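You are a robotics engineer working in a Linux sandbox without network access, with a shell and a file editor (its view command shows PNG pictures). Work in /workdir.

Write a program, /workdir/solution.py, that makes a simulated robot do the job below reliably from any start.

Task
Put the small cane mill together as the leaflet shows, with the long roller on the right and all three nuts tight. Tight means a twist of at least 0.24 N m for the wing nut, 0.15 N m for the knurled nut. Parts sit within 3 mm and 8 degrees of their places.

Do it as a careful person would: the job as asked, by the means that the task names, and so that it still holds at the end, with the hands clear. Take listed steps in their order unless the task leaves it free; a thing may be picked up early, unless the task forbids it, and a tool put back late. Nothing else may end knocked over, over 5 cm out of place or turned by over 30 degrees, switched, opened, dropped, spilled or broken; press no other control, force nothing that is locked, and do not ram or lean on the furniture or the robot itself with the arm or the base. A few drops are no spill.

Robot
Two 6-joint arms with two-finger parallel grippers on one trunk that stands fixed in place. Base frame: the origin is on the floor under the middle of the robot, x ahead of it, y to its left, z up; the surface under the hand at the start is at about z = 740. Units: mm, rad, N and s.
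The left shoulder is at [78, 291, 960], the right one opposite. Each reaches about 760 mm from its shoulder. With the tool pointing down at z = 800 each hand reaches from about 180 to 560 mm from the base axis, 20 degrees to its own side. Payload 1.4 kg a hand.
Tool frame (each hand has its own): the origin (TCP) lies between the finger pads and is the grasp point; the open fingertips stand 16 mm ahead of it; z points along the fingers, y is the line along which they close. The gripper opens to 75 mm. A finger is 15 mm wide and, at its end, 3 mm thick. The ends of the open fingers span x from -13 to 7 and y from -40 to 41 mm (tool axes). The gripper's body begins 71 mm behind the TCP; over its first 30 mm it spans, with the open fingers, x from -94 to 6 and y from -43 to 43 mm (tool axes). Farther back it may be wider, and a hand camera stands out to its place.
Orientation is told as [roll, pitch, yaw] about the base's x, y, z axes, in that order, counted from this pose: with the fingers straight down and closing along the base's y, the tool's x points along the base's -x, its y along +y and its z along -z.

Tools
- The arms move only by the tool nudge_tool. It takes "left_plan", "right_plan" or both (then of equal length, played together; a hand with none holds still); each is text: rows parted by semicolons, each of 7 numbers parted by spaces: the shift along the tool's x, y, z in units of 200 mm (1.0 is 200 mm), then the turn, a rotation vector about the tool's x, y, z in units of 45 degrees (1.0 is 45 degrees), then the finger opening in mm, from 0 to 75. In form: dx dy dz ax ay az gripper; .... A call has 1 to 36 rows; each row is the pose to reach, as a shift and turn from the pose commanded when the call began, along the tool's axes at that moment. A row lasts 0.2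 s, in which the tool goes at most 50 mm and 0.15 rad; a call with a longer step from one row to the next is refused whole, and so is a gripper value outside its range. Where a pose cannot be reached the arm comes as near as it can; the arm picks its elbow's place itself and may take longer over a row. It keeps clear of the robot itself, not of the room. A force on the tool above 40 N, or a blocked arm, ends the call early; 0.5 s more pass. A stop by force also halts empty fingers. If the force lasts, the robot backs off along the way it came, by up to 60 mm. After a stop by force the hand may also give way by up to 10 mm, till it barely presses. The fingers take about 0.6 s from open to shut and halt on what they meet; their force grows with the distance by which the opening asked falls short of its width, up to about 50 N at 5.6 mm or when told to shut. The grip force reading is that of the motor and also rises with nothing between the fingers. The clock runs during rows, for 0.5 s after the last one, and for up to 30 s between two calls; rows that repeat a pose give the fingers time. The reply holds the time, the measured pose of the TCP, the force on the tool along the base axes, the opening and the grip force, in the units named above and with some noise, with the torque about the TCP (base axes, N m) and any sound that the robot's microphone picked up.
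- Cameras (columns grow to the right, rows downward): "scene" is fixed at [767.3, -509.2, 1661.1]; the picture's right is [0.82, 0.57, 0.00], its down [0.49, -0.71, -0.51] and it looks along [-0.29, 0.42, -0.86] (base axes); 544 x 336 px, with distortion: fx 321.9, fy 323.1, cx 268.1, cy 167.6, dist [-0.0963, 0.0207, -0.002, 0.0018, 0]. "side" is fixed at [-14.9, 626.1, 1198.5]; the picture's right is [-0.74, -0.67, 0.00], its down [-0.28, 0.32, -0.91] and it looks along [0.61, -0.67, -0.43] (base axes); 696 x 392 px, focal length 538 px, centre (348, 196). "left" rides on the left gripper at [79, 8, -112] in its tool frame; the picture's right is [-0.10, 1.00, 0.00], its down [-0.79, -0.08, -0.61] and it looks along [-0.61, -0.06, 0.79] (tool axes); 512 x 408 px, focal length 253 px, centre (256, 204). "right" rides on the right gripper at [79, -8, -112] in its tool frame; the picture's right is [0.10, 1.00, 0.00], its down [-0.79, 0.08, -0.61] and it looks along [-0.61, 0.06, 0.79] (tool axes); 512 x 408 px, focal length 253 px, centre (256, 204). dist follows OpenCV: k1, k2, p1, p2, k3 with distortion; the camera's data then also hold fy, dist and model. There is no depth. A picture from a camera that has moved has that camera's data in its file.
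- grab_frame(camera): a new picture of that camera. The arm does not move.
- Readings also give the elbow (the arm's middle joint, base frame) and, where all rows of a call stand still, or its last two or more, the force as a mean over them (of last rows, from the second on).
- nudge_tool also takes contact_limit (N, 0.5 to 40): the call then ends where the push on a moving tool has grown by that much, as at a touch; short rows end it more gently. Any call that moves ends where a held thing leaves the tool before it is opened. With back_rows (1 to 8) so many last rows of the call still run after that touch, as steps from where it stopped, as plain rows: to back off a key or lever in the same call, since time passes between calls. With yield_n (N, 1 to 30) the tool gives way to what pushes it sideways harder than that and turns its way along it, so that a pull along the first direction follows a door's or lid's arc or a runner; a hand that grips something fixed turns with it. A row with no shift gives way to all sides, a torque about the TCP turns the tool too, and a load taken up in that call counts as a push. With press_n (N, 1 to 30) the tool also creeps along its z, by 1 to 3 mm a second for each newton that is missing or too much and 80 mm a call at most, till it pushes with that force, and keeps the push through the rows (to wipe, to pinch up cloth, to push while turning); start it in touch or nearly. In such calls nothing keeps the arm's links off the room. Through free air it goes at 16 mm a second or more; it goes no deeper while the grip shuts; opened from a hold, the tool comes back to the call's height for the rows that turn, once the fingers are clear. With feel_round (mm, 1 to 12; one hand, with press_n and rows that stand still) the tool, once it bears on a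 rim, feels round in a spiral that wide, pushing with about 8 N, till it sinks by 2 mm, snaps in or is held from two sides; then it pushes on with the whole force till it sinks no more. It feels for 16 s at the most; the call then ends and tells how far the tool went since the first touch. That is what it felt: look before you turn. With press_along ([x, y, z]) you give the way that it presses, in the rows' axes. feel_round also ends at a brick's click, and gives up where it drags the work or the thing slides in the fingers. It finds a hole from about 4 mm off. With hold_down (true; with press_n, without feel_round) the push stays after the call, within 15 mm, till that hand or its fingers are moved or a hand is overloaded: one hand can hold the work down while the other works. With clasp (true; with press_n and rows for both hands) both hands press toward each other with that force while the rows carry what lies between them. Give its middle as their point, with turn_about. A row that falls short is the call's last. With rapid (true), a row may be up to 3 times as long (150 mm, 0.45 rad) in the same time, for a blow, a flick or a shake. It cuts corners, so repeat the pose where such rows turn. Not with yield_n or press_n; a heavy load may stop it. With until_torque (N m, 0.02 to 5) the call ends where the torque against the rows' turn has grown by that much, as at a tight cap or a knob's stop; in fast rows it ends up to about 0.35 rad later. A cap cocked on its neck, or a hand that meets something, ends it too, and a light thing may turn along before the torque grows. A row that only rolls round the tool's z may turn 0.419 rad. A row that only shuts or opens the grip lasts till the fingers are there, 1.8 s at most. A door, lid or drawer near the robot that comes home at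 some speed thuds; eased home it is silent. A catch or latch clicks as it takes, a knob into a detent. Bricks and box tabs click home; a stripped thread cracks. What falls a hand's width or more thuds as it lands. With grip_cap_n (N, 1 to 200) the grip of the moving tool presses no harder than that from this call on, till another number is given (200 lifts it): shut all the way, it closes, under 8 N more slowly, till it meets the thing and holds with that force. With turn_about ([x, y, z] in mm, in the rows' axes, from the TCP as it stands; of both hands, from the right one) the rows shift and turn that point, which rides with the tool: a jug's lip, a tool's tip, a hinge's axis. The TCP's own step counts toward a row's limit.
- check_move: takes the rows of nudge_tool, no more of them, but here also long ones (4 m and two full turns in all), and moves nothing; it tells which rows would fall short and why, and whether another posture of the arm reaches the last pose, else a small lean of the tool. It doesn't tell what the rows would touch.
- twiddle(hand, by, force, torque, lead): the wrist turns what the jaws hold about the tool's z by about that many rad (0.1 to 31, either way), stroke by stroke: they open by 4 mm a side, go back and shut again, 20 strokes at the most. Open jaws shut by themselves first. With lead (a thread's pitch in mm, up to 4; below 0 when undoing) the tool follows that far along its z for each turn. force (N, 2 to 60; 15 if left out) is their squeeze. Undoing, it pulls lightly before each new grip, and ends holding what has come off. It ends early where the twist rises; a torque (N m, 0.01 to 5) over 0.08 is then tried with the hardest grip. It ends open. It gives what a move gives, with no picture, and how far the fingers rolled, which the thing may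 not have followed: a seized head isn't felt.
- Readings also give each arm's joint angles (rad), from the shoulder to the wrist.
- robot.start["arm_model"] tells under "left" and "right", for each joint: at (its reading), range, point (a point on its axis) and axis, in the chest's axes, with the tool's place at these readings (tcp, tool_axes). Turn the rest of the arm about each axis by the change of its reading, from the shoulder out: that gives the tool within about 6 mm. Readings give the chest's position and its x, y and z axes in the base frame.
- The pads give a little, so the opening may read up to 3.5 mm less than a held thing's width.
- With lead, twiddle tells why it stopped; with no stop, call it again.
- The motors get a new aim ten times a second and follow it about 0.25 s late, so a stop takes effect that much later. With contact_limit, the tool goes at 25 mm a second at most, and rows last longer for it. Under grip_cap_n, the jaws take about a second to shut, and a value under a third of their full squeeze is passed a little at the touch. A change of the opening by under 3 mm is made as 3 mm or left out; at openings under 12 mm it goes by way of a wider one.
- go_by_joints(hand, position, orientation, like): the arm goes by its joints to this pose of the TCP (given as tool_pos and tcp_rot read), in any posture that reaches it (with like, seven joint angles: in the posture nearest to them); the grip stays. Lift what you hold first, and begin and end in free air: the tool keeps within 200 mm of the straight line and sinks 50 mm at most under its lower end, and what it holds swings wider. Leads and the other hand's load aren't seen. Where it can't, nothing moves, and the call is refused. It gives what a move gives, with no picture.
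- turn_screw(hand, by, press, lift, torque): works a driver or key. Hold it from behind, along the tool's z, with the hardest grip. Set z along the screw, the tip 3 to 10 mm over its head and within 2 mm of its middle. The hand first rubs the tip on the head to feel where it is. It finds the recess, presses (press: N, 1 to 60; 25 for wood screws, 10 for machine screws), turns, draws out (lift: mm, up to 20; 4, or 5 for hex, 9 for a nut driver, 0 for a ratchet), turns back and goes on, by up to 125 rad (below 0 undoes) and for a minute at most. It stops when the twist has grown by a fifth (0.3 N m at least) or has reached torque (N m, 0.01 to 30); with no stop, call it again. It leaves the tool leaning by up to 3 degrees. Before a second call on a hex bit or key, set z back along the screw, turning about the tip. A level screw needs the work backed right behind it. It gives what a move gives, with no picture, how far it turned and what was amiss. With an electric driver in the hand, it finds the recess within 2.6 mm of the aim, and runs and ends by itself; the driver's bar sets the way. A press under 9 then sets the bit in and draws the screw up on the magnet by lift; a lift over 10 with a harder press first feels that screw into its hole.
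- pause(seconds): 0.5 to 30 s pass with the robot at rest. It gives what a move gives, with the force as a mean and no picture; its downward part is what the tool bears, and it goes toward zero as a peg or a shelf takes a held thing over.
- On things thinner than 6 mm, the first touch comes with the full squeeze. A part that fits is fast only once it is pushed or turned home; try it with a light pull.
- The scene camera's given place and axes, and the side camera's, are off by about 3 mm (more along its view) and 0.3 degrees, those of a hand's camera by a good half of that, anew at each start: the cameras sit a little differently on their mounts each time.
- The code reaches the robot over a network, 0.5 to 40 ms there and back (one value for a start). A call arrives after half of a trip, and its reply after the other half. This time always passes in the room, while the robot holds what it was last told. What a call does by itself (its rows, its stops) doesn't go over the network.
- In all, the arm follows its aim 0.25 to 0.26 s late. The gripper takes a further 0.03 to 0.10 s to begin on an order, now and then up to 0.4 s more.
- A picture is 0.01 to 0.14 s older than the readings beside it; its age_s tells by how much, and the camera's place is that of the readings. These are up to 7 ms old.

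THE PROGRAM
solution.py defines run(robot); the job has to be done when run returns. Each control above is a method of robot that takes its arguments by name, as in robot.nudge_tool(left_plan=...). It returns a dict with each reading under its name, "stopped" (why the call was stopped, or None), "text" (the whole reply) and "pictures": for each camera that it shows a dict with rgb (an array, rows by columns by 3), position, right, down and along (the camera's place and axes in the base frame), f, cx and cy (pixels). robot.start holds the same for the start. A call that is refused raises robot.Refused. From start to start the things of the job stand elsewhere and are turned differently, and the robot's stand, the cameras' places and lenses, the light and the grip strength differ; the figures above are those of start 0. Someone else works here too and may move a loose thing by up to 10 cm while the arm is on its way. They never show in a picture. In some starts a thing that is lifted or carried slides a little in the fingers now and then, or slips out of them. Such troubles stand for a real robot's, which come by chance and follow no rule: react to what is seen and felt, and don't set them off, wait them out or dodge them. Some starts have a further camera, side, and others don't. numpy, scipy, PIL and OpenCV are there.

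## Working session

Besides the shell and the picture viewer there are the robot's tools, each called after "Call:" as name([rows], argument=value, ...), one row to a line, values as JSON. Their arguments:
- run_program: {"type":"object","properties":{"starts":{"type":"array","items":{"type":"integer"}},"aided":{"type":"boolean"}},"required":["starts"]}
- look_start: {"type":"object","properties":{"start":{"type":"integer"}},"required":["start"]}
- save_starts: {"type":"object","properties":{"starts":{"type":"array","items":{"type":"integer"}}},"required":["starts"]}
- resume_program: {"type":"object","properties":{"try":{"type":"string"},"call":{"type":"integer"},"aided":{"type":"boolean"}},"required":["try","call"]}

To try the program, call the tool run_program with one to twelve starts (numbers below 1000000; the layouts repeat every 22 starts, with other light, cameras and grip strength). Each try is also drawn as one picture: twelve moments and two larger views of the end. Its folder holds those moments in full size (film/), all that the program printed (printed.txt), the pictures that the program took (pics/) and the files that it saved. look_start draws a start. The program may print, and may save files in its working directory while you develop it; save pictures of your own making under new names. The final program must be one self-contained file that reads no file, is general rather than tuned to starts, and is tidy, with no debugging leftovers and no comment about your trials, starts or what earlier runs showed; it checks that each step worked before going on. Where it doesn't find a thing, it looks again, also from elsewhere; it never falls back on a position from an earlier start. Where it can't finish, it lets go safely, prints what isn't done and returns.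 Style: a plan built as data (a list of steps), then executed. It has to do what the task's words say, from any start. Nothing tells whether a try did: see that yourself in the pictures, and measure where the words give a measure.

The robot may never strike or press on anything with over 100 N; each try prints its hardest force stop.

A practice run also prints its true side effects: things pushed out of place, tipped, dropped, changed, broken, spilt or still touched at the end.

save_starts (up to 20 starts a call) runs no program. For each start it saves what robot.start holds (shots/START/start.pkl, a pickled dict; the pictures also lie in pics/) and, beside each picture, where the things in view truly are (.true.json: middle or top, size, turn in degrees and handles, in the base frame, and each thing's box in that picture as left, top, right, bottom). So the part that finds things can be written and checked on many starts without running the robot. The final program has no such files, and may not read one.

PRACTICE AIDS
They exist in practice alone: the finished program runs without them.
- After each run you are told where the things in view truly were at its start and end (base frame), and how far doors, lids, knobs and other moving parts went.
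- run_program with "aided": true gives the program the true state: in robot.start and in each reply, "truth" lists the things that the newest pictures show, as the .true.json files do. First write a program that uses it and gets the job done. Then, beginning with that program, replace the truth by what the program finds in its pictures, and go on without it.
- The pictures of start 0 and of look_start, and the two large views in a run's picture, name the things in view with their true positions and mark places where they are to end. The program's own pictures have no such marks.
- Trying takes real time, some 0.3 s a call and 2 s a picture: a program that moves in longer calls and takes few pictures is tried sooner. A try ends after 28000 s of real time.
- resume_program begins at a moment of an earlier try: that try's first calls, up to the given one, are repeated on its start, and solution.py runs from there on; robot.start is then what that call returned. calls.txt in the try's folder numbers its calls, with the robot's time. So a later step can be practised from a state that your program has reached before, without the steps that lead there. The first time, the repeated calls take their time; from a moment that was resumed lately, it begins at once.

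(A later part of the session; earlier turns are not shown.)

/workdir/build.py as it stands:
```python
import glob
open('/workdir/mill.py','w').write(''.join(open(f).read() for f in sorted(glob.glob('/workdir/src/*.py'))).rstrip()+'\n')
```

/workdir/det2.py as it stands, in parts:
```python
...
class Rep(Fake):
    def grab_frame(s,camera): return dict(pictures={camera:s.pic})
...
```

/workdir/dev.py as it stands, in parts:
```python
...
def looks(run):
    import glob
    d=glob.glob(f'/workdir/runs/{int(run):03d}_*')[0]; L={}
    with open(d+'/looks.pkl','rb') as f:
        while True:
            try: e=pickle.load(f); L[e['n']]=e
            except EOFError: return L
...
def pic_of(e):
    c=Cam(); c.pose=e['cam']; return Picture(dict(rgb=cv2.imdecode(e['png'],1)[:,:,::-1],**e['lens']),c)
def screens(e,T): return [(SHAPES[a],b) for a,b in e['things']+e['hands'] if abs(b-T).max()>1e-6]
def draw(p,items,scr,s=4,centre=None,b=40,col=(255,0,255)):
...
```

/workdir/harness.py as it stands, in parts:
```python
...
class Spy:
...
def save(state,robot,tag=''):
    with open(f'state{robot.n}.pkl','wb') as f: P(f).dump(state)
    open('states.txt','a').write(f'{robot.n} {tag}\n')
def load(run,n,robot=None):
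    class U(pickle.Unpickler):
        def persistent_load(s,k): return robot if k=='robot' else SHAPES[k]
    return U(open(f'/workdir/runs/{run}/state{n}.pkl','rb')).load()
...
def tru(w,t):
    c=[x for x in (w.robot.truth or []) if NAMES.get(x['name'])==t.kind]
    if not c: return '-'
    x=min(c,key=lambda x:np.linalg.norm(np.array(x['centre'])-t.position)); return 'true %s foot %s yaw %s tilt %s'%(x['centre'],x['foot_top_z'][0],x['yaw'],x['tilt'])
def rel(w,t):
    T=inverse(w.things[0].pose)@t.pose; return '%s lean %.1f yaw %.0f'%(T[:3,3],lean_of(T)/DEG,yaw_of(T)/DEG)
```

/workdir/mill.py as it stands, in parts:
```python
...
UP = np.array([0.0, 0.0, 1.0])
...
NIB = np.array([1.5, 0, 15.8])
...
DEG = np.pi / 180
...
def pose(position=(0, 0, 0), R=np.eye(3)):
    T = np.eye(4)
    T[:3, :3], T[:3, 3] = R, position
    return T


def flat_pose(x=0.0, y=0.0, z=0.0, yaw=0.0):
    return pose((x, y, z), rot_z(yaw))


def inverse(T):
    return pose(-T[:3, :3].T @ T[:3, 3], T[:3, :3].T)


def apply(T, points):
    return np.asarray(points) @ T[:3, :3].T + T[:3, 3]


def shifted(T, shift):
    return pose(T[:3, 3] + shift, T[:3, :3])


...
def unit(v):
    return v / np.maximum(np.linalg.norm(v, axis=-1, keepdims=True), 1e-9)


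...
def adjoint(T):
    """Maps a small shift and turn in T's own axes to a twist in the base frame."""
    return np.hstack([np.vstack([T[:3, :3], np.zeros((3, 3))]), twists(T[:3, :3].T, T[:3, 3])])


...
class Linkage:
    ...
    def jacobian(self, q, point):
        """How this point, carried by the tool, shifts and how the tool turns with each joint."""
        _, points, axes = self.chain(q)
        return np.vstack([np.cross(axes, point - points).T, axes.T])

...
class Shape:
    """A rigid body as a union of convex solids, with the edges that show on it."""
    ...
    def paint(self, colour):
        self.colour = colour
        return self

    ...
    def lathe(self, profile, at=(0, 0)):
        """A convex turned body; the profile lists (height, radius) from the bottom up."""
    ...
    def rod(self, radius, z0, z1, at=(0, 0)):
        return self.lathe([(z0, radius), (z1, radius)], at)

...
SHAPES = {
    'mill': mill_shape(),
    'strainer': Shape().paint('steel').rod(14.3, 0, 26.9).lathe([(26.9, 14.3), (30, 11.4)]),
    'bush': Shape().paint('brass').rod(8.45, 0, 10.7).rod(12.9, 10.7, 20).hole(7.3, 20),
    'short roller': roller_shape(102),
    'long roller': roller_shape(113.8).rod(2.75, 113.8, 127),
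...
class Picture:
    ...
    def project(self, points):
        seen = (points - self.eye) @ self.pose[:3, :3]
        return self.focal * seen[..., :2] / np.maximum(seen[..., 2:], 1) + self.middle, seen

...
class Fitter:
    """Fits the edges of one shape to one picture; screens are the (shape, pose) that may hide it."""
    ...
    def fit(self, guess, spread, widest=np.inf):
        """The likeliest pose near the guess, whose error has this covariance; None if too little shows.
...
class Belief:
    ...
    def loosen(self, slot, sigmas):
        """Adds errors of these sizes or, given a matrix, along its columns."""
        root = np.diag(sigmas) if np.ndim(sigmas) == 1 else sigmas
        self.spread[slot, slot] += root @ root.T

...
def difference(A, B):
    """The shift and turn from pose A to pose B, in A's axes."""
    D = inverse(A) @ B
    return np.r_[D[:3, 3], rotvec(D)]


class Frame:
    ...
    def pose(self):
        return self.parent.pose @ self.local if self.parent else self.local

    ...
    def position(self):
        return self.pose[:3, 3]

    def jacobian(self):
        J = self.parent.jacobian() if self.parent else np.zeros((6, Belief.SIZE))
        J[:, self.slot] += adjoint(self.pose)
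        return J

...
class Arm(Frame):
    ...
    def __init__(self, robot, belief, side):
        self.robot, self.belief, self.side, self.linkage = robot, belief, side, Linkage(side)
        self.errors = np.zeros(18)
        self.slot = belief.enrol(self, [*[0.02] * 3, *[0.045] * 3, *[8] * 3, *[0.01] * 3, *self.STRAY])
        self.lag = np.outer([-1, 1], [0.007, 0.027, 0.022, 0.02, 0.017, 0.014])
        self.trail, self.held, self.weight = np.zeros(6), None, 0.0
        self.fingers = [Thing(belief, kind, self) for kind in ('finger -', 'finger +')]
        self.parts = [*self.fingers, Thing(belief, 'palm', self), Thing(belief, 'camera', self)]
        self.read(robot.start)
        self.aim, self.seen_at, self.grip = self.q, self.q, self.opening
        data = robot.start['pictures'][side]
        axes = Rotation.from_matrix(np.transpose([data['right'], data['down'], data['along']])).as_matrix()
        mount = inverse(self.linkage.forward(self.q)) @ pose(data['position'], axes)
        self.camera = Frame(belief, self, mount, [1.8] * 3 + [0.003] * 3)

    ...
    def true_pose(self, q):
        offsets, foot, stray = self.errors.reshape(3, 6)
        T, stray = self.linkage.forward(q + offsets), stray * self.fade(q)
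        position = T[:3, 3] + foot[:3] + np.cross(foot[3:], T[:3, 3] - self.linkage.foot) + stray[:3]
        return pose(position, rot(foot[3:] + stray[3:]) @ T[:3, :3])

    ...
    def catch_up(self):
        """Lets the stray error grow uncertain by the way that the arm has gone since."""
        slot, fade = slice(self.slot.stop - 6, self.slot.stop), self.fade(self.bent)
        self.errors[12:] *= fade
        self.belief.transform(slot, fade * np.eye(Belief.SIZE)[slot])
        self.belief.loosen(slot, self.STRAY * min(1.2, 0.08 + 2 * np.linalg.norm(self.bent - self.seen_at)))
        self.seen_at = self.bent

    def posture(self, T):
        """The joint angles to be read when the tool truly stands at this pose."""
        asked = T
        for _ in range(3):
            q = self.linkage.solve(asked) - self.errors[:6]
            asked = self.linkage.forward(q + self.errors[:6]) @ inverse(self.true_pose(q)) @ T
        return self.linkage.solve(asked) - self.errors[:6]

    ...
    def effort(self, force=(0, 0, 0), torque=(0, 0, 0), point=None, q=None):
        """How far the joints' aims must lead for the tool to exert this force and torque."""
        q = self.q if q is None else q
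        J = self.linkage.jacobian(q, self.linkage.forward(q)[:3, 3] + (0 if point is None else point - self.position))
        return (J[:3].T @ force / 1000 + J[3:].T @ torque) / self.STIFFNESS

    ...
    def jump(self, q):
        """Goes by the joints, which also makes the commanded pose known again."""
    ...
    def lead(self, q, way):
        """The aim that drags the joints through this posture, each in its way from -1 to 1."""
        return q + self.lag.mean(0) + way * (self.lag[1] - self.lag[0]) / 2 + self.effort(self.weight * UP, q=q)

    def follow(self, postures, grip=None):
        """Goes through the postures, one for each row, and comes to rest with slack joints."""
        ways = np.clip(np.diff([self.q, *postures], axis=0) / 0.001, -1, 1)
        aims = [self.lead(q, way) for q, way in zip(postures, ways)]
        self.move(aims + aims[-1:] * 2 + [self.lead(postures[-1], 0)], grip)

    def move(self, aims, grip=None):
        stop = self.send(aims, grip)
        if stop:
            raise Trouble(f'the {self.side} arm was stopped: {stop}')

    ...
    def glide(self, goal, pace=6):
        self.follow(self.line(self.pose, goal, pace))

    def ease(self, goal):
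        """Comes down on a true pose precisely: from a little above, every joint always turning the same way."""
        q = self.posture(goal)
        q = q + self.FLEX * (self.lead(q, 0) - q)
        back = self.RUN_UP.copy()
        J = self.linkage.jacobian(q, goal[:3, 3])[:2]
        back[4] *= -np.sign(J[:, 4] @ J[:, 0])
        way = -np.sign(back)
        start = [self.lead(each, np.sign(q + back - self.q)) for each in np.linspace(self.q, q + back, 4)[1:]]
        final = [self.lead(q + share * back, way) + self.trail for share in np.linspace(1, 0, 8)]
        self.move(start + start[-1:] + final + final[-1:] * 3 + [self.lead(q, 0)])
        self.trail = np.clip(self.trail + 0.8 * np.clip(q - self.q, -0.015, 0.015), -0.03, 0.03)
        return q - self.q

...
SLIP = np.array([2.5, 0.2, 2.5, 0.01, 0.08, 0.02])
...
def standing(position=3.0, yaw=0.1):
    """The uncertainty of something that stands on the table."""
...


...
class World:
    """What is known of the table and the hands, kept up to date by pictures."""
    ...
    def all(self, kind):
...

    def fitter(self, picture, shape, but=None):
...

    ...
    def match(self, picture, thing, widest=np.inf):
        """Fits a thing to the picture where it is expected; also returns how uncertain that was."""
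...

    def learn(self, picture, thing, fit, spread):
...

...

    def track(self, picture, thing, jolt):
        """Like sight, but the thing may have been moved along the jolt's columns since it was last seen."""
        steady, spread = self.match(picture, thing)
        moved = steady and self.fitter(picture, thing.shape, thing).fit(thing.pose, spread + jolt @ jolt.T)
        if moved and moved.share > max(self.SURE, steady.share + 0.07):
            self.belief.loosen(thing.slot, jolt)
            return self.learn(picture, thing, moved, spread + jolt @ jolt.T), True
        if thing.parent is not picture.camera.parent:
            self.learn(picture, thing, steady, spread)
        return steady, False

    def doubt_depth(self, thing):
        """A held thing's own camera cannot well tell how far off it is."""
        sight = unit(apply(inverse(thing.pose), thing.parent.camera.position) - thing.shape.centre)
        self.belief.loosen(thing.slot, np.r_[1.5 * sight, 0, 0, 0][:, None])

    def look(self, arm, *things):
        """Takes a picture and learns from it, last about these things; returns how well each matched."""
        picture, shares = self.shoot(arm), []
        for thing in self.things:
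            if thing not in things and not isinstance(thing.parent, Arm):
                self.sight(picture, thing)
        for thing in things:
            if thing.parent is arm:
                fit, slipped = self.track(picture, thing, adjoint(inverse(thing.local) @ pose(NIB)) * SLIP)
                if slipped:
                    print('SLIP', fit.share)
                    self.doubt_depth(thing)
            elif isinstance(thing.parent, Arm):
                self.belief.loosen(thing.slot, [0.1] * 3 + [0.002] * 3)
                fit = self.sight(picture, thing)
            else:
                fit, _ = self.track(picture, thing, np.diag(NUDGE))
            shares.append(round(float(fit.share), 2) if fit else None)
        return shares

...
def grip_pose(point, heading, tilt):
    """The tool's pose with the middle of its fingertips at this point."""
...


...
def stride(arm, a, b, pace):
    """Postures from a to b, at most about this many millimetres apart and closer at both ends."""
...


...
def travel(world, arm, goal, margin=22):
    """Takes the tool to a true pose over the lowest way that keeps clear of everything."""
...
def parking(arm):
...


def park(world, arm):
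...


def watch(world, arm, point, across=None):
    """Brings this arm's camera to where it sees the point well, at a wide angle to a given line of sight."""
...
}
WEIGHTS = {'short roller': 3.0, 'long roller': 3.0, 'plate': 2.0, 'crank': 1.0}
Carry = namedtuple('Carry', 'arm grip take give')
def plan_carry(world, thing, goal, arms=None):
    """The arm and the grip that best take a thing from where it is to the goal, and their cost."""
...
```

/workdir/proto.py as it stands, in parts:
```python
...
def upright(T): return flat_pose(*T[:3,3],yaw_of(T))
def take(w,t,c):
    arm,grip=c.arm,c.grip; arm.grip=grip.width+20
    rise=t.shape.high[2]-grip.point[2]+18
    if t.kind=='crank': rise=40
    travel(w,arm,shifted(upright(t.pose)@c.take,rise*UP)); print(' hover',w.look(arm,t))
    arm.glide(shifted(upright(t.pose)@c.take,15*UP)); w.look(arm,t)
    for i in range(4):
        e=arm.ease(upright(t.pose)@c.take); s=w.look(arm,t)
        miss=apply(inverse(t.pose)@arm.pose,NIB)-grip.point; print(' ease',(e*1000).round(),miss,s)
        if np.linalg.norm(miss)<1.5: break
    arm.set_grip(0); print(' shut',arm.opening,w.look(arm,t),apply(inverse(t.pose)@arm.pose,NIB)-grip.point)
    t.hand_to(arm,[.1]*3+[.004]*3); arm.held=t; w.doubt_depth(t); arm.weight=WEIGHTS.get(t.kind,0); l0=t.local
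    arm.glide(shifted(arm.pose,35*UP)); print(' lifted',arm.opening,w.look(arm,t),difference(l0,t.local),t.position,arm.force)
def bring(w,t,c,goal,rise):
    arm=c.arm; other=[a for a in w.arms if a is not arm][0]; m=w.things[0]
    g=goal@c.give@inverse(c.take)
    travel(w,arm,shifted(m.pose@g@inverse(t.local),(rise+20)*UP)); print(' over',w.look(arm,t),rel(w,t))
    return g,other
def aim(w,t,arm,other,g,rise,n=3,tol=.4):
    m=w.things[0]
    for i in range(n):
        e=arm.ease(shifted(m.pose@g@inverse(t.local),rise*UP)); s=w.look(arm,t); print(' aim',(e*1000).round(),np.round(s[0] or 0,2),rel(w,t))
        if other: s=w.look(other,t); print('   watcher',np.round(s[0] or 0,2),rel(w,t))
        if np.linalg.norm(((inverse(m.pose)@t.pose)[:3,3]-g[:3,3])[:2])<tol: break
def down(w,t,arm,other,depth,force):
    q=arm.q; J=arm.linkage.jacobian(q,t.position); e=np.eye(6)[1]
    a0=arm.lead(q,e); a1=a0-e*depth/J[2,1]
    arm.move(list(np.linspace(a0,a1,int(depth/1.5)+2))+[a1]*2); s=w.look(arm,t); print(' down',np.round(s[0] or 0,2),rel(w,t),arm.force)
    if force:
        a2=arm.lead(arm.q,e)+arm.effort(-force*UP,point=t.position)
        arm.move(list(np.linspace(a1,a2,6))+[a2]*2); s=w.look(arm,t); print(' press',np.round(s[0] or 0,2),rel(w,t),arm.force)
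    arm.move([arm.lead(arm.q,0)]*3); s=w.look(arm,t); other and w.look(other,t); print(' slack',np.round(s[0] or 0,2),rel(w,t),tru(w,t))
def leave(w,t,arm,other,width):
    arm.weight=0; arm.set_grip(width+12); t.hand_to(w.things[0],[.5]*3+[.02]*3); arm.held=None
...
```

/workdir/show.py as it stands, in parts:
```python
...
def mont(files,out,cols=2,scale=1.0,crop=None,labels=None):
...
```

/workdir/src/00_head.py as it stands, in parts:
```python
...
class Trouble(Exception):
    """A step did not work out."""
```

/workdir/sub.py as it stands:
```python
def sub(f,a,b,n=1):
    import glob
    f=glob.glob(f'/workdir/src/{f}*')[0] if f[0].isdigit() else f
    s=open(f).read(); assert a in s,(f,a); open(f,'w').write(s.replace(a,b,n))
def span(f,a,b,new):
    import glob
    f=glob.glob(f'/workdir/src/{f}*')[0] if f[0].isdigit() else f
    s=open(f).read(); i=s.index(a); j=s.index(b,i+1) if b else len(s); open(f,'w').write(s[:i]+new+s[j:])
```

```bash
cd /workdir; cat > t3.py <<'E'
from dev import *
L=looks(sys.argv[1]); h0=None; ims=[]
for n,e in L.items():
    if not e['focus'] or e['side']!='left' or n<17: continue
    k,T=e['focus'][0]; p=pic_of(e); h=inverse(e['cam'])@T
    if h0 is None: h0=h
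    f=Fitter(p,SHAPES[k],screens(e,T)); a=f.fit(T,np.diag(np.square([.1]*3+[.002]*3))); b=f.fit(T,np.diag(np.square([1.5]*3+[.02]*3)))
    px=lambda T:p.project(apply(T,[[0,0,0],[0,0,30]]))[0].ravel()
    print(n,h[:3,3],px(T),'%.2f | %.2f'%(a.share,b.share),px(b.pose),(inverse(e['cam'])@b.pose)[2,3].round(1),b.count)
    ims.append(draw(p,[(k,T)],screens(e,T),4.5,T[:3,3]+15*UP,42))
mont(ims[3:11],'v/a.png',4)
E
python3 t3.py 13
```

```text
18 [  0.56 -34.48 155.98] [256.41 147.55 258.94 191.72] 0.66 | 0.69 [256.8  147.7  259.19 191.68] 156.0 245
20 [  0.28 -34.57 155.92] [255.96 147.38 258.44 191.54] 0.56 | 0.63 [255.41 147.76 257.34 191.79] 156.0 185
22 [  0.28 -34.57 155.94] [255.95 147.39 258.42 191.54] 0.59 | 0.69 [255.09 147.91 257.22 191.84] 156.1 189
24 [  0.28 -34.57 155.95] [255.95 147.39 258.43 191.55] 0.49 | 0.54 [254.17 147.83 257.07 191.71] 156.0 188
26 [  0.28 -34.57 155.95] [255.95 147.39 258.43 191.54] 0.50 | 0.60 [254.35 147.89 257.08 191.75] 156.0 194
30 [ -0.44 -34.71 151.01] [254.75 145.33 257.78 191.27] 0.61 | 0.61 [254.35 145.28 257.7  191.38] 150.5 206
33 [ -0.43 -34.83 153.97] [254.79 146.25 257.96 191.26] 0.57 | 0.56 [254.29 145.63 257.61 190.94] 152.8 200
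36 [ -0.7  -34.96 150.7 ] [254.33 144.78 257.72 191.04] 0.58 | 0.58 [254.3  144.62 257.77 191.15] 149.8 205
39 [ -0.67 -35.05 153.48] [254.4  145.7  257.9  191.04] 0.41 | 0.51 [254.35 147.63 257.22 192.09] 154.2 196
42 [ -0.62 -34.81 153.6 ] [254.47 146.13 258.1  191.44] 0.51 | 0.59 [254.6  145.9  257.46 191.33] 152.8 148
44 [ -0.62 -34.81 153.58] [254.47 146.13 258.09 191.44] 0.52 | 0.57 [254.35 146.09 257.51 191.48] 152.8 142
46 [ -0.62 -34.81 153.58] [254.47 146.13 258.1  191.44] 0.53 | 0.58 [254.42 145.99 257.58 191.43] 152.7 145
49 [ -0.79 -34.96 153.68] [254.2  145.92 258.18 191.03] 0.56 | 0.57 [254.04 145.73 258.18 191.12] 152.8 192
51 [ -1.47 -55.9  165.45] [253.24 117.99 256.45 157.36] 0.82 | 0.81 [253.29 117.99 256.33 157.55] 164.9 197
```

View /workdir/v/a.png

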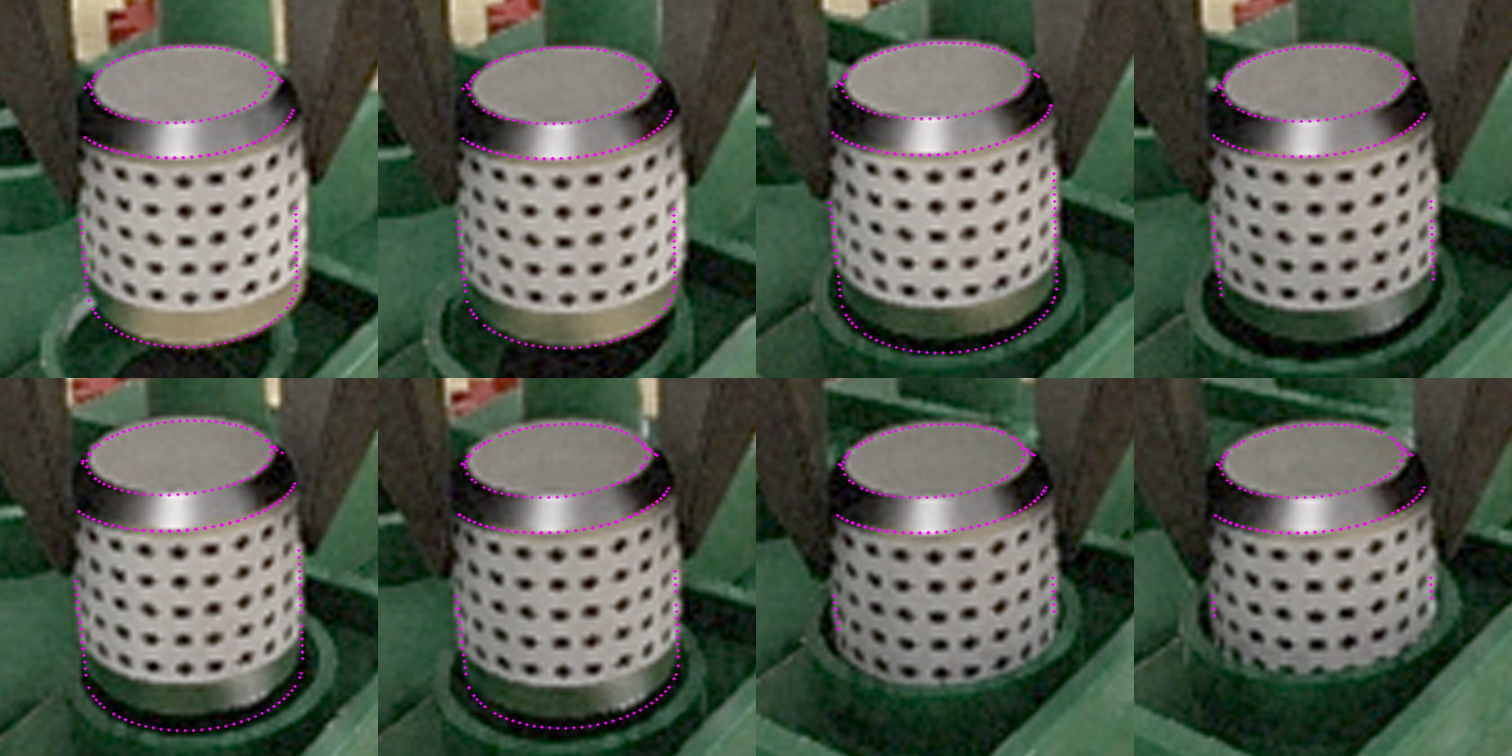

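```bash
cd /workdir; cat > solution.py <<'E'
import sys; sys.path.insert(0,'/workdir')
from proto import *
def run(robot):
    r=Spy(robot); w=World(r); a=w.left; rng=np.random.default_rng(1)
    for x in w.arms: x.jump(x.posture(parking(x)))
    G=grip_pose(np.array([520,20,930]),-35*DEG,35*DEG); q0=a.posture(G); a.follow(stride(a,a.q,q0,30))
    J=a.linkage.jacobian(q0,G[:3,3])[:3]
    for name,k,sh in (('8rows',1,np.linspace(1,0,8)),('3rows',1,[1,.5,0]),('step',1,[1,0]),('2x3rows',2,[1,.5,0]),('2xstep',2,[1,0]),('1.5x3',1.5,[.5,0]),('2x6',2,np.linspace(1,0,6)),('1x20',1,np.linspace(1,0,20))):
        E=[];S=[]
        for i in range(12):
            q=q0+rng.normal(size=6)*.004; back=a.RUN_UP*k; way=-np.sign(back)
            a.move([a.lead(q+back,-way)]*3+[a.lead(q+s*back,way) for s in sh]+[a.lead(q,way)]*3+[a.lead(q,0)]); E.append(q-a.q)
        E=np.array(E); print(name,(E.mean(0)*1000).round(1),(E.std(0)*1000).round(1),(E@J.T).std(0))
E
```

```text
(no output)
```

Call:
run_program(starts=[0])

```text
start 0: the program ran to its end; ended at 314 s after 99 calls; force stops 0; side effects: none; picture: runs/014_start0/film.png
truly, at the start (base frame, mm): brass bush middle [416.0, 31.0, 750.0], turned -126.0 degrees; short roller middle [654.0, 249.0, 799.0], turned -104.0 degrees; mill gear middle [620.0, -220.0, 749.0], turned -90.0 degrees; brass bush middle [558.0, 138.0, 750.0], turned -115.0 degrees; long roller middle [637.0, 179.0, 811.0], turned -104.0 degrees; mill gear middle [619.0, -304.0, 749.0], turned -97.0 degrees; bridge plate middle [439.0, 191.0, 757.0], turned -51.0 degrees; mill crank middle [553.0, -306.0, 770.0], turned -95.0 degrees; drain strainer middle [549.0, 247.0, 755.0], turned -99.0 degrees; wing nut middle [401.0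, -101.0, 750.0], turned -23.0 degrees; wing nut middle [412.0, -284.0, 750.0], turned 30.0 degrees; knurled nut middle [344.0, -231.0, 747.0], turned -108.0 degrees; bridge rest middle [439.0, 191.0, 746.0], turned -51.0 degrees; drilled block middle [646.0, 214.0, 751.0], turned -104.0 degrees
truly, at the end (base frame, mm): brass bush middle [416.0, 31.0, 750.0], turned -126.0 degrees; short roller middle [654.0, 249.0, 799.0], turned -104.0 degrees; mill gear middle [620.0, -220.0, 749.0], turned -90.0 degrees; brass bush middle [558.0, 138.0, 750.0], turned -115.0 degrees; long roller middle [637.0, 179.0, 811.0], turned -104.0 degrees; mill gear middle [619.0, -304.0, 749.0], turned -97.0 degrees; bridge plate middle [439.0, 191.0, 757.0], turned -51.0 degrees; mill crank middle [553.0, -306.0, 770.0], turned -95.0 degrees; drain strainer middle [549.0, 247.0, 755.0], turned -99.0 degrees; wing nut middle [401.0, -101.0, 750.0], turned -23.0 degrees; wing nut middle [412.0, -284.0, 750.0], turned 30.0 degrees; knurled nut middle [344.0, -231.0, 747.0], turned -108.0 degrees; bridge rest middle [439.0, 191.0, 746.0], turned -51.0 degrees; drilled block middle [646.0, 214.0, 751.0], turned -104.0 degrees; cane mill leaflet middle [823.0, -170.0, 873.0], turned -77.0 degrees
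8rows [-2.2  0.4 -5.1 -2.3  0.1  0.2] [1.2 1.7 4.6 3.1 2.2 1.9] [0.64 0.52 1.23]
3rows [-1.6 -0.5 -6.3  2.   0.9  2. ] [0.8 3.5 4.6 3.7 2.3 1.8] [0.58 0.41 0.64]
step [-2.9 -0.3 -5.5 -1.1 -1.4  0.2] [2.1 3.5 7.6 5.8 1.6 2.1] [0.93 0.81 0.91]
2x3rows [-1.4 -2.  -7.8  0.  -0.6  0.3] [1.5 3.3 6.8 5.6 2.3 1.9] [0.64 0.78 0.51]
2xstep [ -2.2  -3.2 -12.1   1.   -1.7  -1.3] [ 1.2  5.8 10.7  7.7  1.1  1.8] [0.83 0.81 1.26]
1.5x3 [-2.3  0.1 -9.8  0.1 -0.3 -0.2] [1.6 3.5 6.7 4.9 2.6 2.9] [0.86 0.34 0.92]
2x6 [-2.2  2.1 -7.5  0.2 -0.1  1.1] [1.4 2.  5.5 4.4 3.1 1.5] [0.49 0.53 1.04]
1x20 [-3.2  0.4 -3.8 -4.4 -1.1 -0.3] [0.7 2.2 4.1 3.8 1.9 2.1] [0.45 0.48 1.1 ]
```

```bash
cd /workdir; python3 - <<'E'
from sub import *
sub('50',"for share in np.linspace(1, 0, 8)]","for share in (1, 0.5, 0)]")
sub('50',"self.trail + 0.8 *","self.trail + 0.6 *")
sub('50',"np.linspace(self.q, q + back, 4)[1:]]","np.linspace(self.q, q + back, 3)[1:]]")
sub('20',"Shape().paint('steel').rod(14.3, 0, 26.9).lathe([(26.9, 14.3), (30, 11.4)])","Shape().paint('steel').rod(14.5, 0, 27).lathe([(27, 14.5), (30, 11.5)])")
span('60',"    def track(self","    def doubt_depth",'''    def track(self, picture, thing, jolt, learn=True):
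        """Like sight, but the thing may have been moved along the jolt's columns since it was last seen."""
        steady, spread = self.match(picture, thing)
        moved = steady and self.fitter(picture, thing.shape, thing).fit(thing.pose, spread + jolt @ jolt.T)
        if moved and moved.share > max(self.SURE, steady.share + 0.15):
            print('MOVED', thing.kind, round(steady.share, 2), round(moved.share, 2), difference(thing.pose, moved.pose))
            self.belief.loosen(thing.slot, jolt)
            return self.learn(picture, thing, moved, spread + jolt @ jolt.T), True
        return self.learn(picture, thing, steady, spread) if learn else steady, False

''')
sub('60',"def look(self, arm, *things):","def look(self, arm, *things, settled=True):")
sub('60',"""                fit, slipped = self.track(picture, thing, adjoint(inverse(thing.local) @ pose(NIB)) * SLIP)
                if slipped:
                    print('SLIP', fit.share)
""","""                slip = adjoint(inverse(thing.local) @ pose(NIB)) * SLIP
                if not settled:
                    self.belief.loosen(thing.slot, np.c_[slip / 8, np.diag([0.3] * 3 + [0.005] * 3)])
                fit, slipped = self.track(picture, thing, slip, not settled)
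                if slipped or not settled:
""")
sub('60',"np.r_[1.5 * sight","np.r_[1.2 * sight")
sub('proto.py',"w.doubt_depth(t); ","")
sub('proto.py',"print(' lifted',arm.opening,w.look(arm,t)","print(' lifted',arm.opening,w.look(arm,t,settled=False)")
sub('proto.py',"print(' over',w.look(arm,t)","print(' over',w.look(arm,t,settled=False)")
sub('proto.py',"    rise=t.shape.high","    park(w,[a for a in w.arms if a is not arm][0])\n    rise=t.shape.high")
sub('proto.py',"print(' aim',(e*1000).round(),","print(' aim',")
sub('proto.py',"print(' ease',(e*1000).round(),","print(' ease',")
E
cat >> proto.py <<'E'
def fit_part(w,kind,p,rise,t=None,force=8,go=True):
    m=w.things[0]; r=w.robot
    t=t or [t for t in w.all(kind) if t.parent is None][0]; goal=flat_pose(*p); print(kind)
    _,c=plan_carry(w,t,m.pose@goal); take(w,t,c); save((w,t,c),r,kind+' taken'); g,o=bring(w,t,c,goal,rise)
    aim(w,t,c.arm,None,g,rise+5,1,0)
    watch(w,o,apply(m.pose@goal,[0,0,rise]),unit(t.position-c.arm.camera.position)); print('   watcher',w.look(o,t),rel(w,t))
    aim(w,t,c.arm,o,g,rise+3,5,.6); save((w,t,c,g,o),r,kind+' aimed')
    if go: down(w,t,c.arm,o,rise+5,force); leave(w,t,c.arm,o,c.grip.width); park(w,o); save(w,r,kind+' in'); print(r.clock,r.n)
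def resume(robot,run,n):
    r=Spy(robot,n); return r,load(run,n,r)
E
python3 build.py; cat > solution.py <<'E'
import sys; sys.path.insert(0,'/workdir')
from proto import *
def run(robot):
    r,w=resume(robot,'013_start0',53)
    for t in w.arms: t.trail*=0
    fit_part(w,'bush',(0,-24,40.5),10.8); fit_part(w,'bush',(0,24,40.5),10.8)
E
```

```text
(no output)
```

Call:
resume_program(try="013_start0", call=53, aided=true)

```text
start 0: the program ran to its end; ended at 219 s after 75 calls; force stops 0; side effects: none; picture: runs/015_start0/film.png
truly, at the start (base frame, mm): brass bush middle [416.0, 31.0, 750.0], turned -126.0 degrees; short roller middle [654.0, 249.0, 799.0], turned -104.0 degrees; mill gear middle [620.0, -220.0, 749.0], turned -90.0 degrees; brass bush middle [558.0, 138.0, 750.0], turned -115.0 degrees; long roller middle [637.0, 179.0, 811.0], turned -104.0 degrees; mill gear middle [619.0, -304.0, 749.0], turned -97.0 degrees; bridge plate middle [439.0, 191.0, 757.0], turned -51.0 degrees; mill crank middle [553.0, -306.0, 770.0], turned -95.0 degrees; drain strainer middle [549.0, 247.0, 755.0], turned -99.0 degrees; wing nut middle [401.0, -101.0, 750.0], turned -23.0 degrees; wing nut middle [412.0, -284.0, 750.0], turned 30.0 degrees; knurled nut middle [344.0, -231.0, 747.0], turned -108.0 degrees; bridge rest middle [439.0, 191.0, 746.0], turned -51.0 degrees; drilled block middle [646.0, 214.0, 751.0], turned -104.0 degrees
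truly, at the end (base frame, mm): brass bush middle [535.0, -75.0, 798.0], turned 157.0 degrees; short roller middle [654.0, 249.0, 799.0], turned -104.0 degrees; mill gear middle [620.0, -220.0, 749.0], turned -90.0 degrees; brass bush middle [600.0, 105.0, 750.0], turned -115.0 degrees; long roller middle [637.0, 179.0, 811.0], turned -104.0 degrees; mill gear middle [619.0, -304.0, 749.0], turned -97.0 degrees; bridge plate middle [439.0, 191.0, 757.0], turned -51.0 degrees; mill crank middle [553.0, -306.0, 770.0], turned -95.0 degrees; drain strainer middle [475.0, -50.0, 795.0], turned -139.0 degrees; wing nut middle [401.0, -101.0, 750.0], turned -23.0 degrees; wing nut middle [412.0, -284.0, 750.0], turned 30.0 degrees; knurled nut middle [344.0, -231.0, 747.0], turned -108.0 degrees; bridge rest middle [439.0, 191.0, 746.0], turned -51.0 degrees; drilled block middle [646.0, 214.0, 751.0], turned -104.0 degrees; cane mill leaflet middle [823.0, -170.0, 873.0], turned -77.0 degrees
bush
 hover [0.85]
 ease [ 2.51 -1.96 -2.74] [0.83]
 ease [0.99 0.56 0.83] [0.81]
 shut 24.4 [0.75] [1.1  0.24 0.79]
 lifted 24.4 [0.78] [-0.12  0.26  0.06 -0.    0.01  0.  ] [409.82  28.36 768.12] [ 0.9  1.  -0.9]
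 over [0.81] [ -5.89 -21.15  66.82] lean 1.4 yaw 166
 aim 0.81 [ -1.36 -24.15  53.24] lean 0.4 yaw 165
   watcher [0.48] [ -3.18 -23.23  54.21] lean 0.5 yaw 165
 aim 0.78 [ -0.93 -24.38  50.53] lean 0.3 yaw 165
   watcher 0.46 [ -0.74 -24.45  50.42] lean 0.3 yaw 165
 aim 0.73 [ -0.   -24.02  53.95] lean 0.4 yaw 165
   watcher 0.51 [ -0.14 -23.96  54.04] lean 0.4 yaw 165
 down 0.8 [ -1.35 -24.01  50.17] lean 0.6 yaw 165 [-9.4 -8.1  4.6]
 press 0.81 [ -1.49 -23.98  48.03] lean 0.6 yaw 165 [-3.1 -1.9 10.1]
 slack 0.82 [ -1.24 -24.2   47.73] lean 0.9 yaw 165 true [535.0, -75.0, 798.0] foot 787.0 yaw 157.0 tilt 1
 open 0.79 [ -1.13 -24.24  47.51] lean 0.9 yaw 164
 left 0.81 [ -0.64 -24.46  47.26] lean 0.9 yaw 164 true [535.0, -75.0, 798.0] foot 787.0 yaw 157.0 tilt 1
157.4 91
bush
 hover [0.04]
 ease [ 3.7  -2.58 -2.45] [0.06]
 ease [ 0.06 -1.44 -0.56] [0.05]
 ease [ 0.11 -0.09  0.24] [0.04]
 shut 0.0 [0.11] [-0.09 -0.25  0.3 ]
 lifted 0.0 [0.06] [-0.01  0.01 -0.    0.   -0.    0.  ] [551.62 139.59 769.95] [ 2.6 -0.9 -1.8]
 over [0.13] [-2.94 24.85 68.23] lean 0.7 yaw -120
 aim 0.18 [-1.67 21.03 57.28] lean 0.3 yaw -120
   watcher [0.23] [-0.91 20.54 55.15] lean 0.5 yaw -120
 aim 0.16 [ 0.1  23.8  55.97] lean 0.4 yaw -120
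   watcher 0.16 [ 0.12 23.8  55.96] lean 0.4 yaw -120
 down 0.27 [-2.9  26.41 43.1 ] lean 1.0 yaw -120 [-3.4  1.   2.9]
MOVED bush 0.12 0.48 [ 6.24 -5.96 -3.25  0.03  0.01  0.06]
 press 0.48 [-12.35  25.2   35.39] lean 0.7 yaw -116 [-1.4  0.5  9.2]
 slack 0.56 [-12.61  25.66  33.31] lean 0.8 yaw -116 true [535.0, -75.0, 798.0] foot 787.0 yaw 157.0 tilt 1
 open 0.5 [-11.6   24.76  34.79] lean 0.5 yaw -116
MOVED bush 0.39 0.57 [-0.3   0.7   0.71  0.   -0.    0.08]
 left 0.57 [-10.85  24.73  35.5 ] lean 0.5 yaw -111 true [535.0, -75.0, 798.0] foot 787.0 yaw 157.0 tilt 1
219.0 128
```

```bash
cd /workdir; cat runs/015_start0/states.txt; cat >> proto.py <<'E'
def press(w,t,arm,forces,other=None):
    e=np.eye(6)[1]; q=arm.q
    for F in forces:
        a2=arm.lead(q,e)+arm.effort(-F*UP,point=t.position,q=q)
        arm.move(list(np.linspace(arm.aim,a2,5))+[a2]*3); s=w.look(arm,t); print(' press',F,s,rel(w,t),arm.force)
    for k in range(2): arm.move(list(np.linspace(arm.aim,arm.lead(arm.bent,0),4)))
    s=w.look(arm,t); other and w.look(other,t); print(' slack',s,rel(w,t),tru(w,t))
def refind(w,t):
    w.robot.grab_frame(camera='scene')
    c=[true_pose(x)[1] for x in w.robot.truth if NAMES.get(x['name'])==t.kind]; T=min(c,key=lambda T:np.linalg.norm(T[:3,3]-t.position))
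    if np.linalg.norm(T[:3,3]-t.position)>15: t.put(None,T,standing(8)); print('refound',T[:3,3]); return True
E
python3 - <<'E'
from sub import *
sub('proto.py',"print(' hover',w.look(arm,t))","print(' hover',w.look(arm,t))\n    if refind(w,t): travel(w,arm,shifted(upright(t.pose)@c.take,rise*UP)); print(' hover',w.look(arm,t))")
sub('proto.py',"down(w,t,c.arm,o,rise+5,force); leave","down(w,t,c.arm,o,rise+5,0); press(w,t,c.arm,force,o); leave")
sub('proto.py',"    arm.move([arm.lead(arm.q,0)]*3); s=w.look(arm,t); other and w.look(other,t); print(' slack',np.round(s[0] or 0,2),rel(w,t),tru(w,t))\n","")
E
cat > solution.py <<'E'
import sys; sys.path.insert(0,'/workdir')
from proto import *
def run(robot):
    r,(w,t,c,g,o)=resume(robot,'015_start0',80)
    down(w,t,c.arm,o,10,0); press(w,t,c.arm,(10,15,20,25,30),o); leave(w,t,c.arm,o,c.grip.width); park(w,o)
    fit_part(w,'bush',(0,24,40.5),10.8,force=(12,28))
    fit_part(w,'short roller',(0,24,45.5,-30*DEG),15,force=(8,))
E
```

```text
66 bush taken
78 bush aimed
91 bush in
106 bush taken
115 bush aimed
128 bush in
```

```bash
cd /workdir; sed -i "s/'015_start0',80/'015_start0',78/" solution.py; sed -n '52,56p;77,79p' runs/015_start0/calls.txt
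```

```text
52 86.9 s grab_frame
53 92.8 s nudge_tool
54 101.2 s nudge_tool
55 108.0 s nudge_tool
56 108.1 s grab_frame
77 140.2 s grab_frame
78 140.4 s grab_frame
79 143.8 s nudge_tool
```

Call:
resume_program(try="015_start0", call=78, aided=true)

```text
start 0: the program ran to its end; ended at 323 s after 127 calls; force stops 0; side effects: none; picture: runs/016_start0/film.png
truly, at the start (base frame, mm): brass bush middle [416.0, 31.0, 750.0], turned -126.0 degrees; short roller middle [654.0, 249.0, 799.0], turned -104.0 degrees; mill gear middle [620.0, -220.0, 749.0], turned -90.0 degrees; brass bush middle [558.0, 138.0, 750.0], turned -115.0 degrees; long roller middle [637.0, 179.0, 811.0], turned -104.0 degrees; mill gear middle [619.0, -304.0, 749.0], turned -97.0 degrees; bridge plate middle [439.0, 191.0, 757.0], turned -51.0 degrees; mill crank middle [553.0, -306.0, 770.0], turned -95.0 degrees; drain strainer middle [549.0, 247.0, 755.0], turned -99.0 degrees; wing nut middle [401.0, -101.0, 750.0], turned -23.0 degrees; wing nut middle [412.0, -284.0, 750.0], turned 30.0 degrees; knurled nut middle [344.0, -231.0, 747.0], turned -108.0 degrees; bridge rest middle [439.0, 191.0, 746.0], turned -51.0 degrees; drilled block middle [646.0, 214.0, 751.0], turned -104.0 degrees
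truly, at the end (base frame, mm): brass bush middle [535.0, -74.0, 791.0], turned 156.0 degrees; short roller middle [209.0, -23.0, 762.0], turned -165.0 degrees; mill gear middle [620.0, -220.0, 749.0], turned -90.0 degrees; brass bush middle [535.0, -26.0, 791.0], turned -128.0 degrees; long roller middle [628.0, 180.0, 811.0], turned -92.0 degrees; mill gear middle [619.0, -304.0, 749.0], turned -97.0 degrees; bridge plate middle [439.0, 191.0, 757.0], turned -51.0 degrees; mill crank middle [553.0, -306.0, 770.0], turned -95.0 degrees; drain strainer middle [475.0, -50.0, 795.0], turned -139.0 degrees; wing nut middle [401.0, -101.0, 750.0], turned -23.0 degrees; wing nut middle [412.0, -284.0, 750.0], turned 30.0 degrees; knurled nut middle [344.0, -231.0, 747.0], turned -108.0 degrees; bridge rest middle [439.0, 191.0, 746.0], turned -51.0 degrees; drilled block middle [629.0, 216.0, 751.0], turned -92.0 degrees; cane mill leaflet middle [823.0, -170.0, 873.0], turned -77.0 degrees
 0.74 [-1.65 25.85 51.35] lean 0.7 yaw -120
   watcher 0.48 [-1.75 25.87 51.38] lean 0.7 yaw -121
 aim 0.74 [-1.07 23.28 53.88] lean 0.2 yaw -120
   watcher 0.48 [-1.11 23.3  53.91] lean 0.2 yaw -119
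 aim 0.74 [-0.08 25.16 53.2 ] lean 0.3 yaw -120
   watcher 0.53 [-0.15 25.19 53.22] lean 0.3 yaw -120
 aim 0.72 [-1.57 24.34 52.05] lean 0.2 yaw -120
   watcher 0.43 [-1.63 24.37 52.09] lean 0.2 yaw -120
 down 0.73 [-0.41 24.   49.43] lean 0.2 yaw -120 [-6.   5.2  5.3]
 press 12 [0.76] [-0.53 24.28 45.04] lean 0.1 yaw -120 [-1.   0.7 14. ]
 press 28 [0.78] [-0.56 24.4  39.48] lean 0.1 yaw -120 [ 0.6  0.2 25.6]
 slack [0.78] [-0.46 24.26 40.99] lean 0.3 yaw -120 true [535.0, -26.0, 791.0] foot 781.0 yaw -127.0 tilt 1
 open 0.69 [-0.43 24.08 40.81] lean 0.4 yaw -120
 left 0.73 [-0.47 24.11 40.78] lean 0.5 yaw -120 true [535.0, -26.0, 791.0] foot 781.0 yaw -127.0 tilt 1
247.2 153
short roller
 hover [0.53]
MOVED short roller 0.47 0.63 [ 0.9   1.52  0.12  0.03 -0.   -0.02]
 ease [-1.9   5.81 10.6 ] [0.63]
 ease [-0.92  3.44  3.25] [0.64]
 ease [ 1.11  1.79 -0.41] [0.62]
 ease [-2.22  5.78  1.02] [0.6]
 shut 7.9 [0.62] [-0.59  6.06  0.68]
 lifted 7.9 [0.67] [-0.02 -0.22  0.03 -0.   -0.01  0.  ] [645.28 249.41 756.43] [ 2.8 -0.1 -6.7]
 over [0.65] [-14.35  39.6   68.39] lean 4.3 yaw -120
 aim 0.64 [-14.15  34.22  54.06] lean 3.3 yaw -120
   watcher [0.41] [-14.65  34.61  54.17] lean 3.8 yaw -120
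 aim 0.64 [-13.65  35.87  49.06] lean 3.6 yaw -120
   watcher 0.39 [-13.96  36.13  49.23] lean 3.9 yaw -120
MOVED short roller 0.42 0.65 [ 0.25 -4.15  0.25 -0.03 -0.    0.  ]
 aim 0.65 [-14.18  36.01  49.55] lean 4.9 yaw -120
   watcher 0.37 [-14.25  36.1   49.54] lean 5.2 yaw -120
 aim 0.64 [-13.43  36.31  49.8 ] lean 3.6 yaw -120
   watcher 0.39 [-13.74  36.58  49.91] lean 4.0 yaw -120
MOVED short roller 0.46 0.63 [ 0.09 -2.76  0.13 -0.02 -0.   -0.  ]
 aim 0.63 [-13.91  35.56  49.18] lean 4.4 yaw -120
   watcher 0.38 [-14.07  35.73  49.24] lean 4.7 yaw -119
 aim 0.56 [-12.43  34.72  49.05] lean 3.4 yaw -120
   watcher 0.34 [-12.61  34.91  49.12] lean 3.6 yaw -120
 down 0.57 [-12.44  34.81  49.06] lean 3.5 yaw -120 [-6.8  4.6  4.2]
 press 8 [0.57] [-11.96  34.39  49.12] lean 3.2 yaw -120 [-6.3  4.4  7. ]
 slack [0.57] [-13.89  35.9   47.38] lean 3.9 yaw -120 true [524.0, -17.0, 840.0] foot 787.0 yaw -121.0 tilt 7
 open 0.1 [-9.64 32.73 49.66] lean 3.0 yaw -120
 left 0.1 [-9.66 32.75 49.67] lean 3.0 yaw -120 true [209.0, -23.0, 762.0] foot 731.0 yaw -165.0 tilt 90
322.9 205
```

```bash
cd /workdir; head -12 runs/016_start0/printed.txt; python3 ov.py 16 | tr ' ' '\n' | tail -28 | tr '\n' ' '; python3 ov.py 16 156 162 168 170 174 176 178 180 -s 1.6 -b 130 -c 4
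```

```text
 down 0.78 [ -1.37 -24.38  50.5 ] lean 0.7 yaw 165 [-6.9 -3.6  3.3]
 press 10 [0.82] [ -1.76 -23.81  47.48] lean 0.7 yaw 165 [-0.4 -0.7 11. ]
 press 15 [0.88] [ -1.88 -23.78  45.42] lean 0.8 yaw 165 [-0.9 -0.4 14.9]
 press 20 [0.86] [ -1.71 -23.91  41.63] lean 0.9 yaw 165 [ 0.6  0.7 17.6]
 press 25 [0.82] [ -1.88 -23.86  41.48] lean 1.0 yaw 165 [ 3.2  2.9 22.3]
 press 30 [0.89] [ -1.18 -24.71  39.16] lean 1.5 yaw 165 [-0.2 -0.1 25.8]
 slack [0.81] [ -1.19 -25.62  46.27] lean 1.7 yaw 164 true [535.0, -74.0, 791.0] foot 781.0 yaw 156.0 tilt 0
 open 0.77 [ -1.11 -25.25  46.13] lean 0.9 yaw 164
MOVED bush 0.11 0.71 [ 5.69 -2.05 -1.91 -0.01  0.   -0.  ]
 left 0.71 [ -1.01 -24.07  40.88] lean 0.6 yaw 163 true [535.0, -74.0, 791.0] foot 781.0 yaw 156.0 tilt 0
bush
 hover [0.04]
155l 158l 160l 162l 164l 166l 168l 170l 172l 174l 176r 178l 179r 181l 182r 184l 185r 187l 188r 190l 191r 193l 195l 198l 199r 201l 203l 204r 
```

View /workdir/v/a.png

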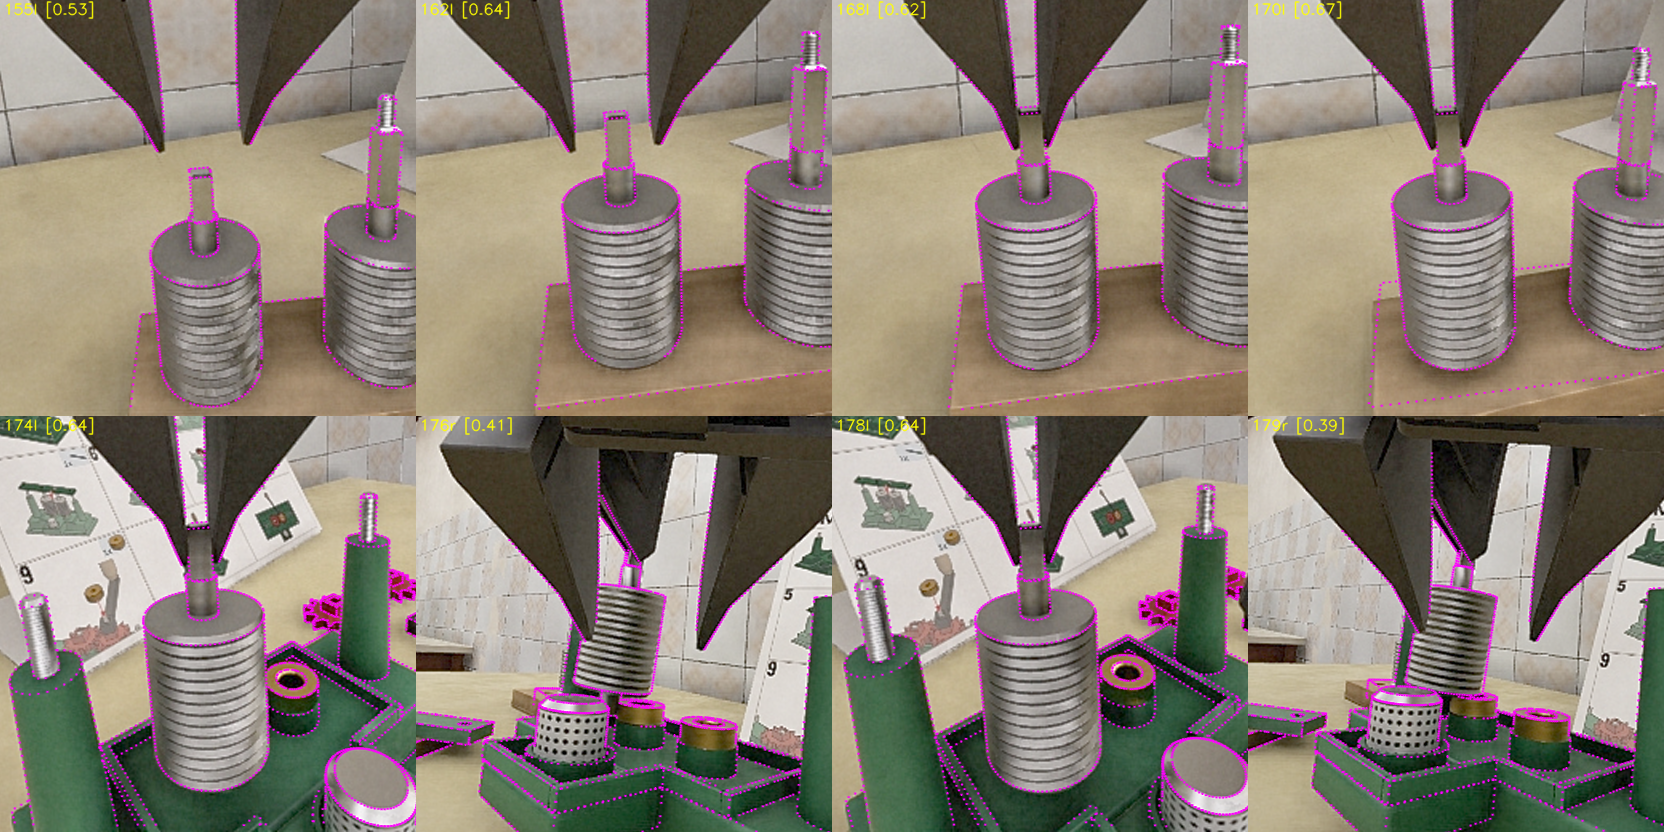

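```bash
cd /workdir; cat runs/016_start0/states.txt; python3 - <<'E'
from sub import *
sub('75',"WEIGHTS = {'short roller': 3.0, 'long roller': 3.0, 'plate': 2.0, 'crank': 1.0}","WEIGHTS = {'short roller': 6.5, 'long roller': 6.5, 'plate': 4.0, 'crank': 1.3, 'gear': 0.8, 'bush': 0.4}")
sub('50',"self.aim, self.seen_at, self.grip = self.q, self.q, self.opening","self.aim, self.seen_at, self.seen_lead, self.grip = self.q, self.q, 0, self.opening")
sub('50',"""        self.belief.loosen(slot, self.STRAY * min(1.2, 0.08 + 2 * np.linalg.norm(self.bent - self.seen_at)))
        self.seen_at = self.bent
""","""        change = 2 * np.linalg.norm(self.bent - self.seen_at) + 3 * np.linalg.norm(self.aim - self.q - self.seen_lead)
        self.belief.loosen(slot, self.STRAY * min(1.2, 0.08 + change))
        self.seen_at, self.seen_lead = self.bent, self.aim - self.q
""")
sub('50',"    def ease(self",'''    def lift(self, height):
        """Goes straight up, learning from the sag what the load weighs."""
        goal = shifted(self.pose, height * UP)
        for _ in range(4):
            self.glide(goal, 4)
            sag = goal[2, 3] - self.position[2]
            print('  sag', round(sag, 1), round(self.weight, 1))
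            if self.held:
                give = self.linkage.jacobian(self.q, self.position)[2] @ self.effort(UP)
                self.weight = np.clip(self.weight + np.clip(0.6 * sag / give, -1.5, 1.5), 0, 9)
            if sag < 6:
                return
        raise Trouble(f'the {self.side} hand does not come up')

    def ease(self''')
sub('proto.py',"arm.glide(shifted(arm.pose,35*UP)); ","arm.lift(40); ")
sub('proto.py',"def take(w,t,c):","def at_grip(t,c): return shifted(upright(t.pose)@c.take,apply(t.pose,c.grip.point)-apply(upright(t.pose),c.grip.point))\ndef take(w,t,c):")
sub('proto.py',"upright(t.pose)@c.take,rise*UP","at_grip(t,c),rise*UP",2)
sub('proto.py',"upright(t.pose)@c.take,15*UP","at_grip(t,c),15*UP")
sub('proto.py',"arm.ease(upright(t.pose)@c.take)","arm.ease(at_grip(t,c))")
sub('proto.py',"    r=Spy(robot,n); return r,load(run,n,r)","    r=Spy(robot,n); s=load(run,n,r); w=s[0] if type(s) is tuple else s\n    for a in w.arms: a.__dict__.setdefault('seen_lead',0)\n    return r,s")
sub('proto.py',"def aim(w,t,arm,other,g,rise,n=3,tol=.4):\n    m=w.things[0]","def aim(w,t,arm,other,g,rise,n=3,tol=.4):\n    m=w.things[0]")
E
python3 build.py; cat > solution.py <<'E'
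import sys; sys.path.insert(0,'/workdir')
from proto import *
def run(robot):
    r,w=resume(robot,'016_start0',153)
    fit_part(w,'short roller',(0,24,45.5,-30*DEG),15,force=(8,))
    fit_part(w,'long roller',(0,-24,45.5,45*DEG),15,force=(8,))
E
```

```text
116 bush taken
137 bush aimed
153 bush in
170 short roller taken
191 short roller aimed
205 short roller in
```

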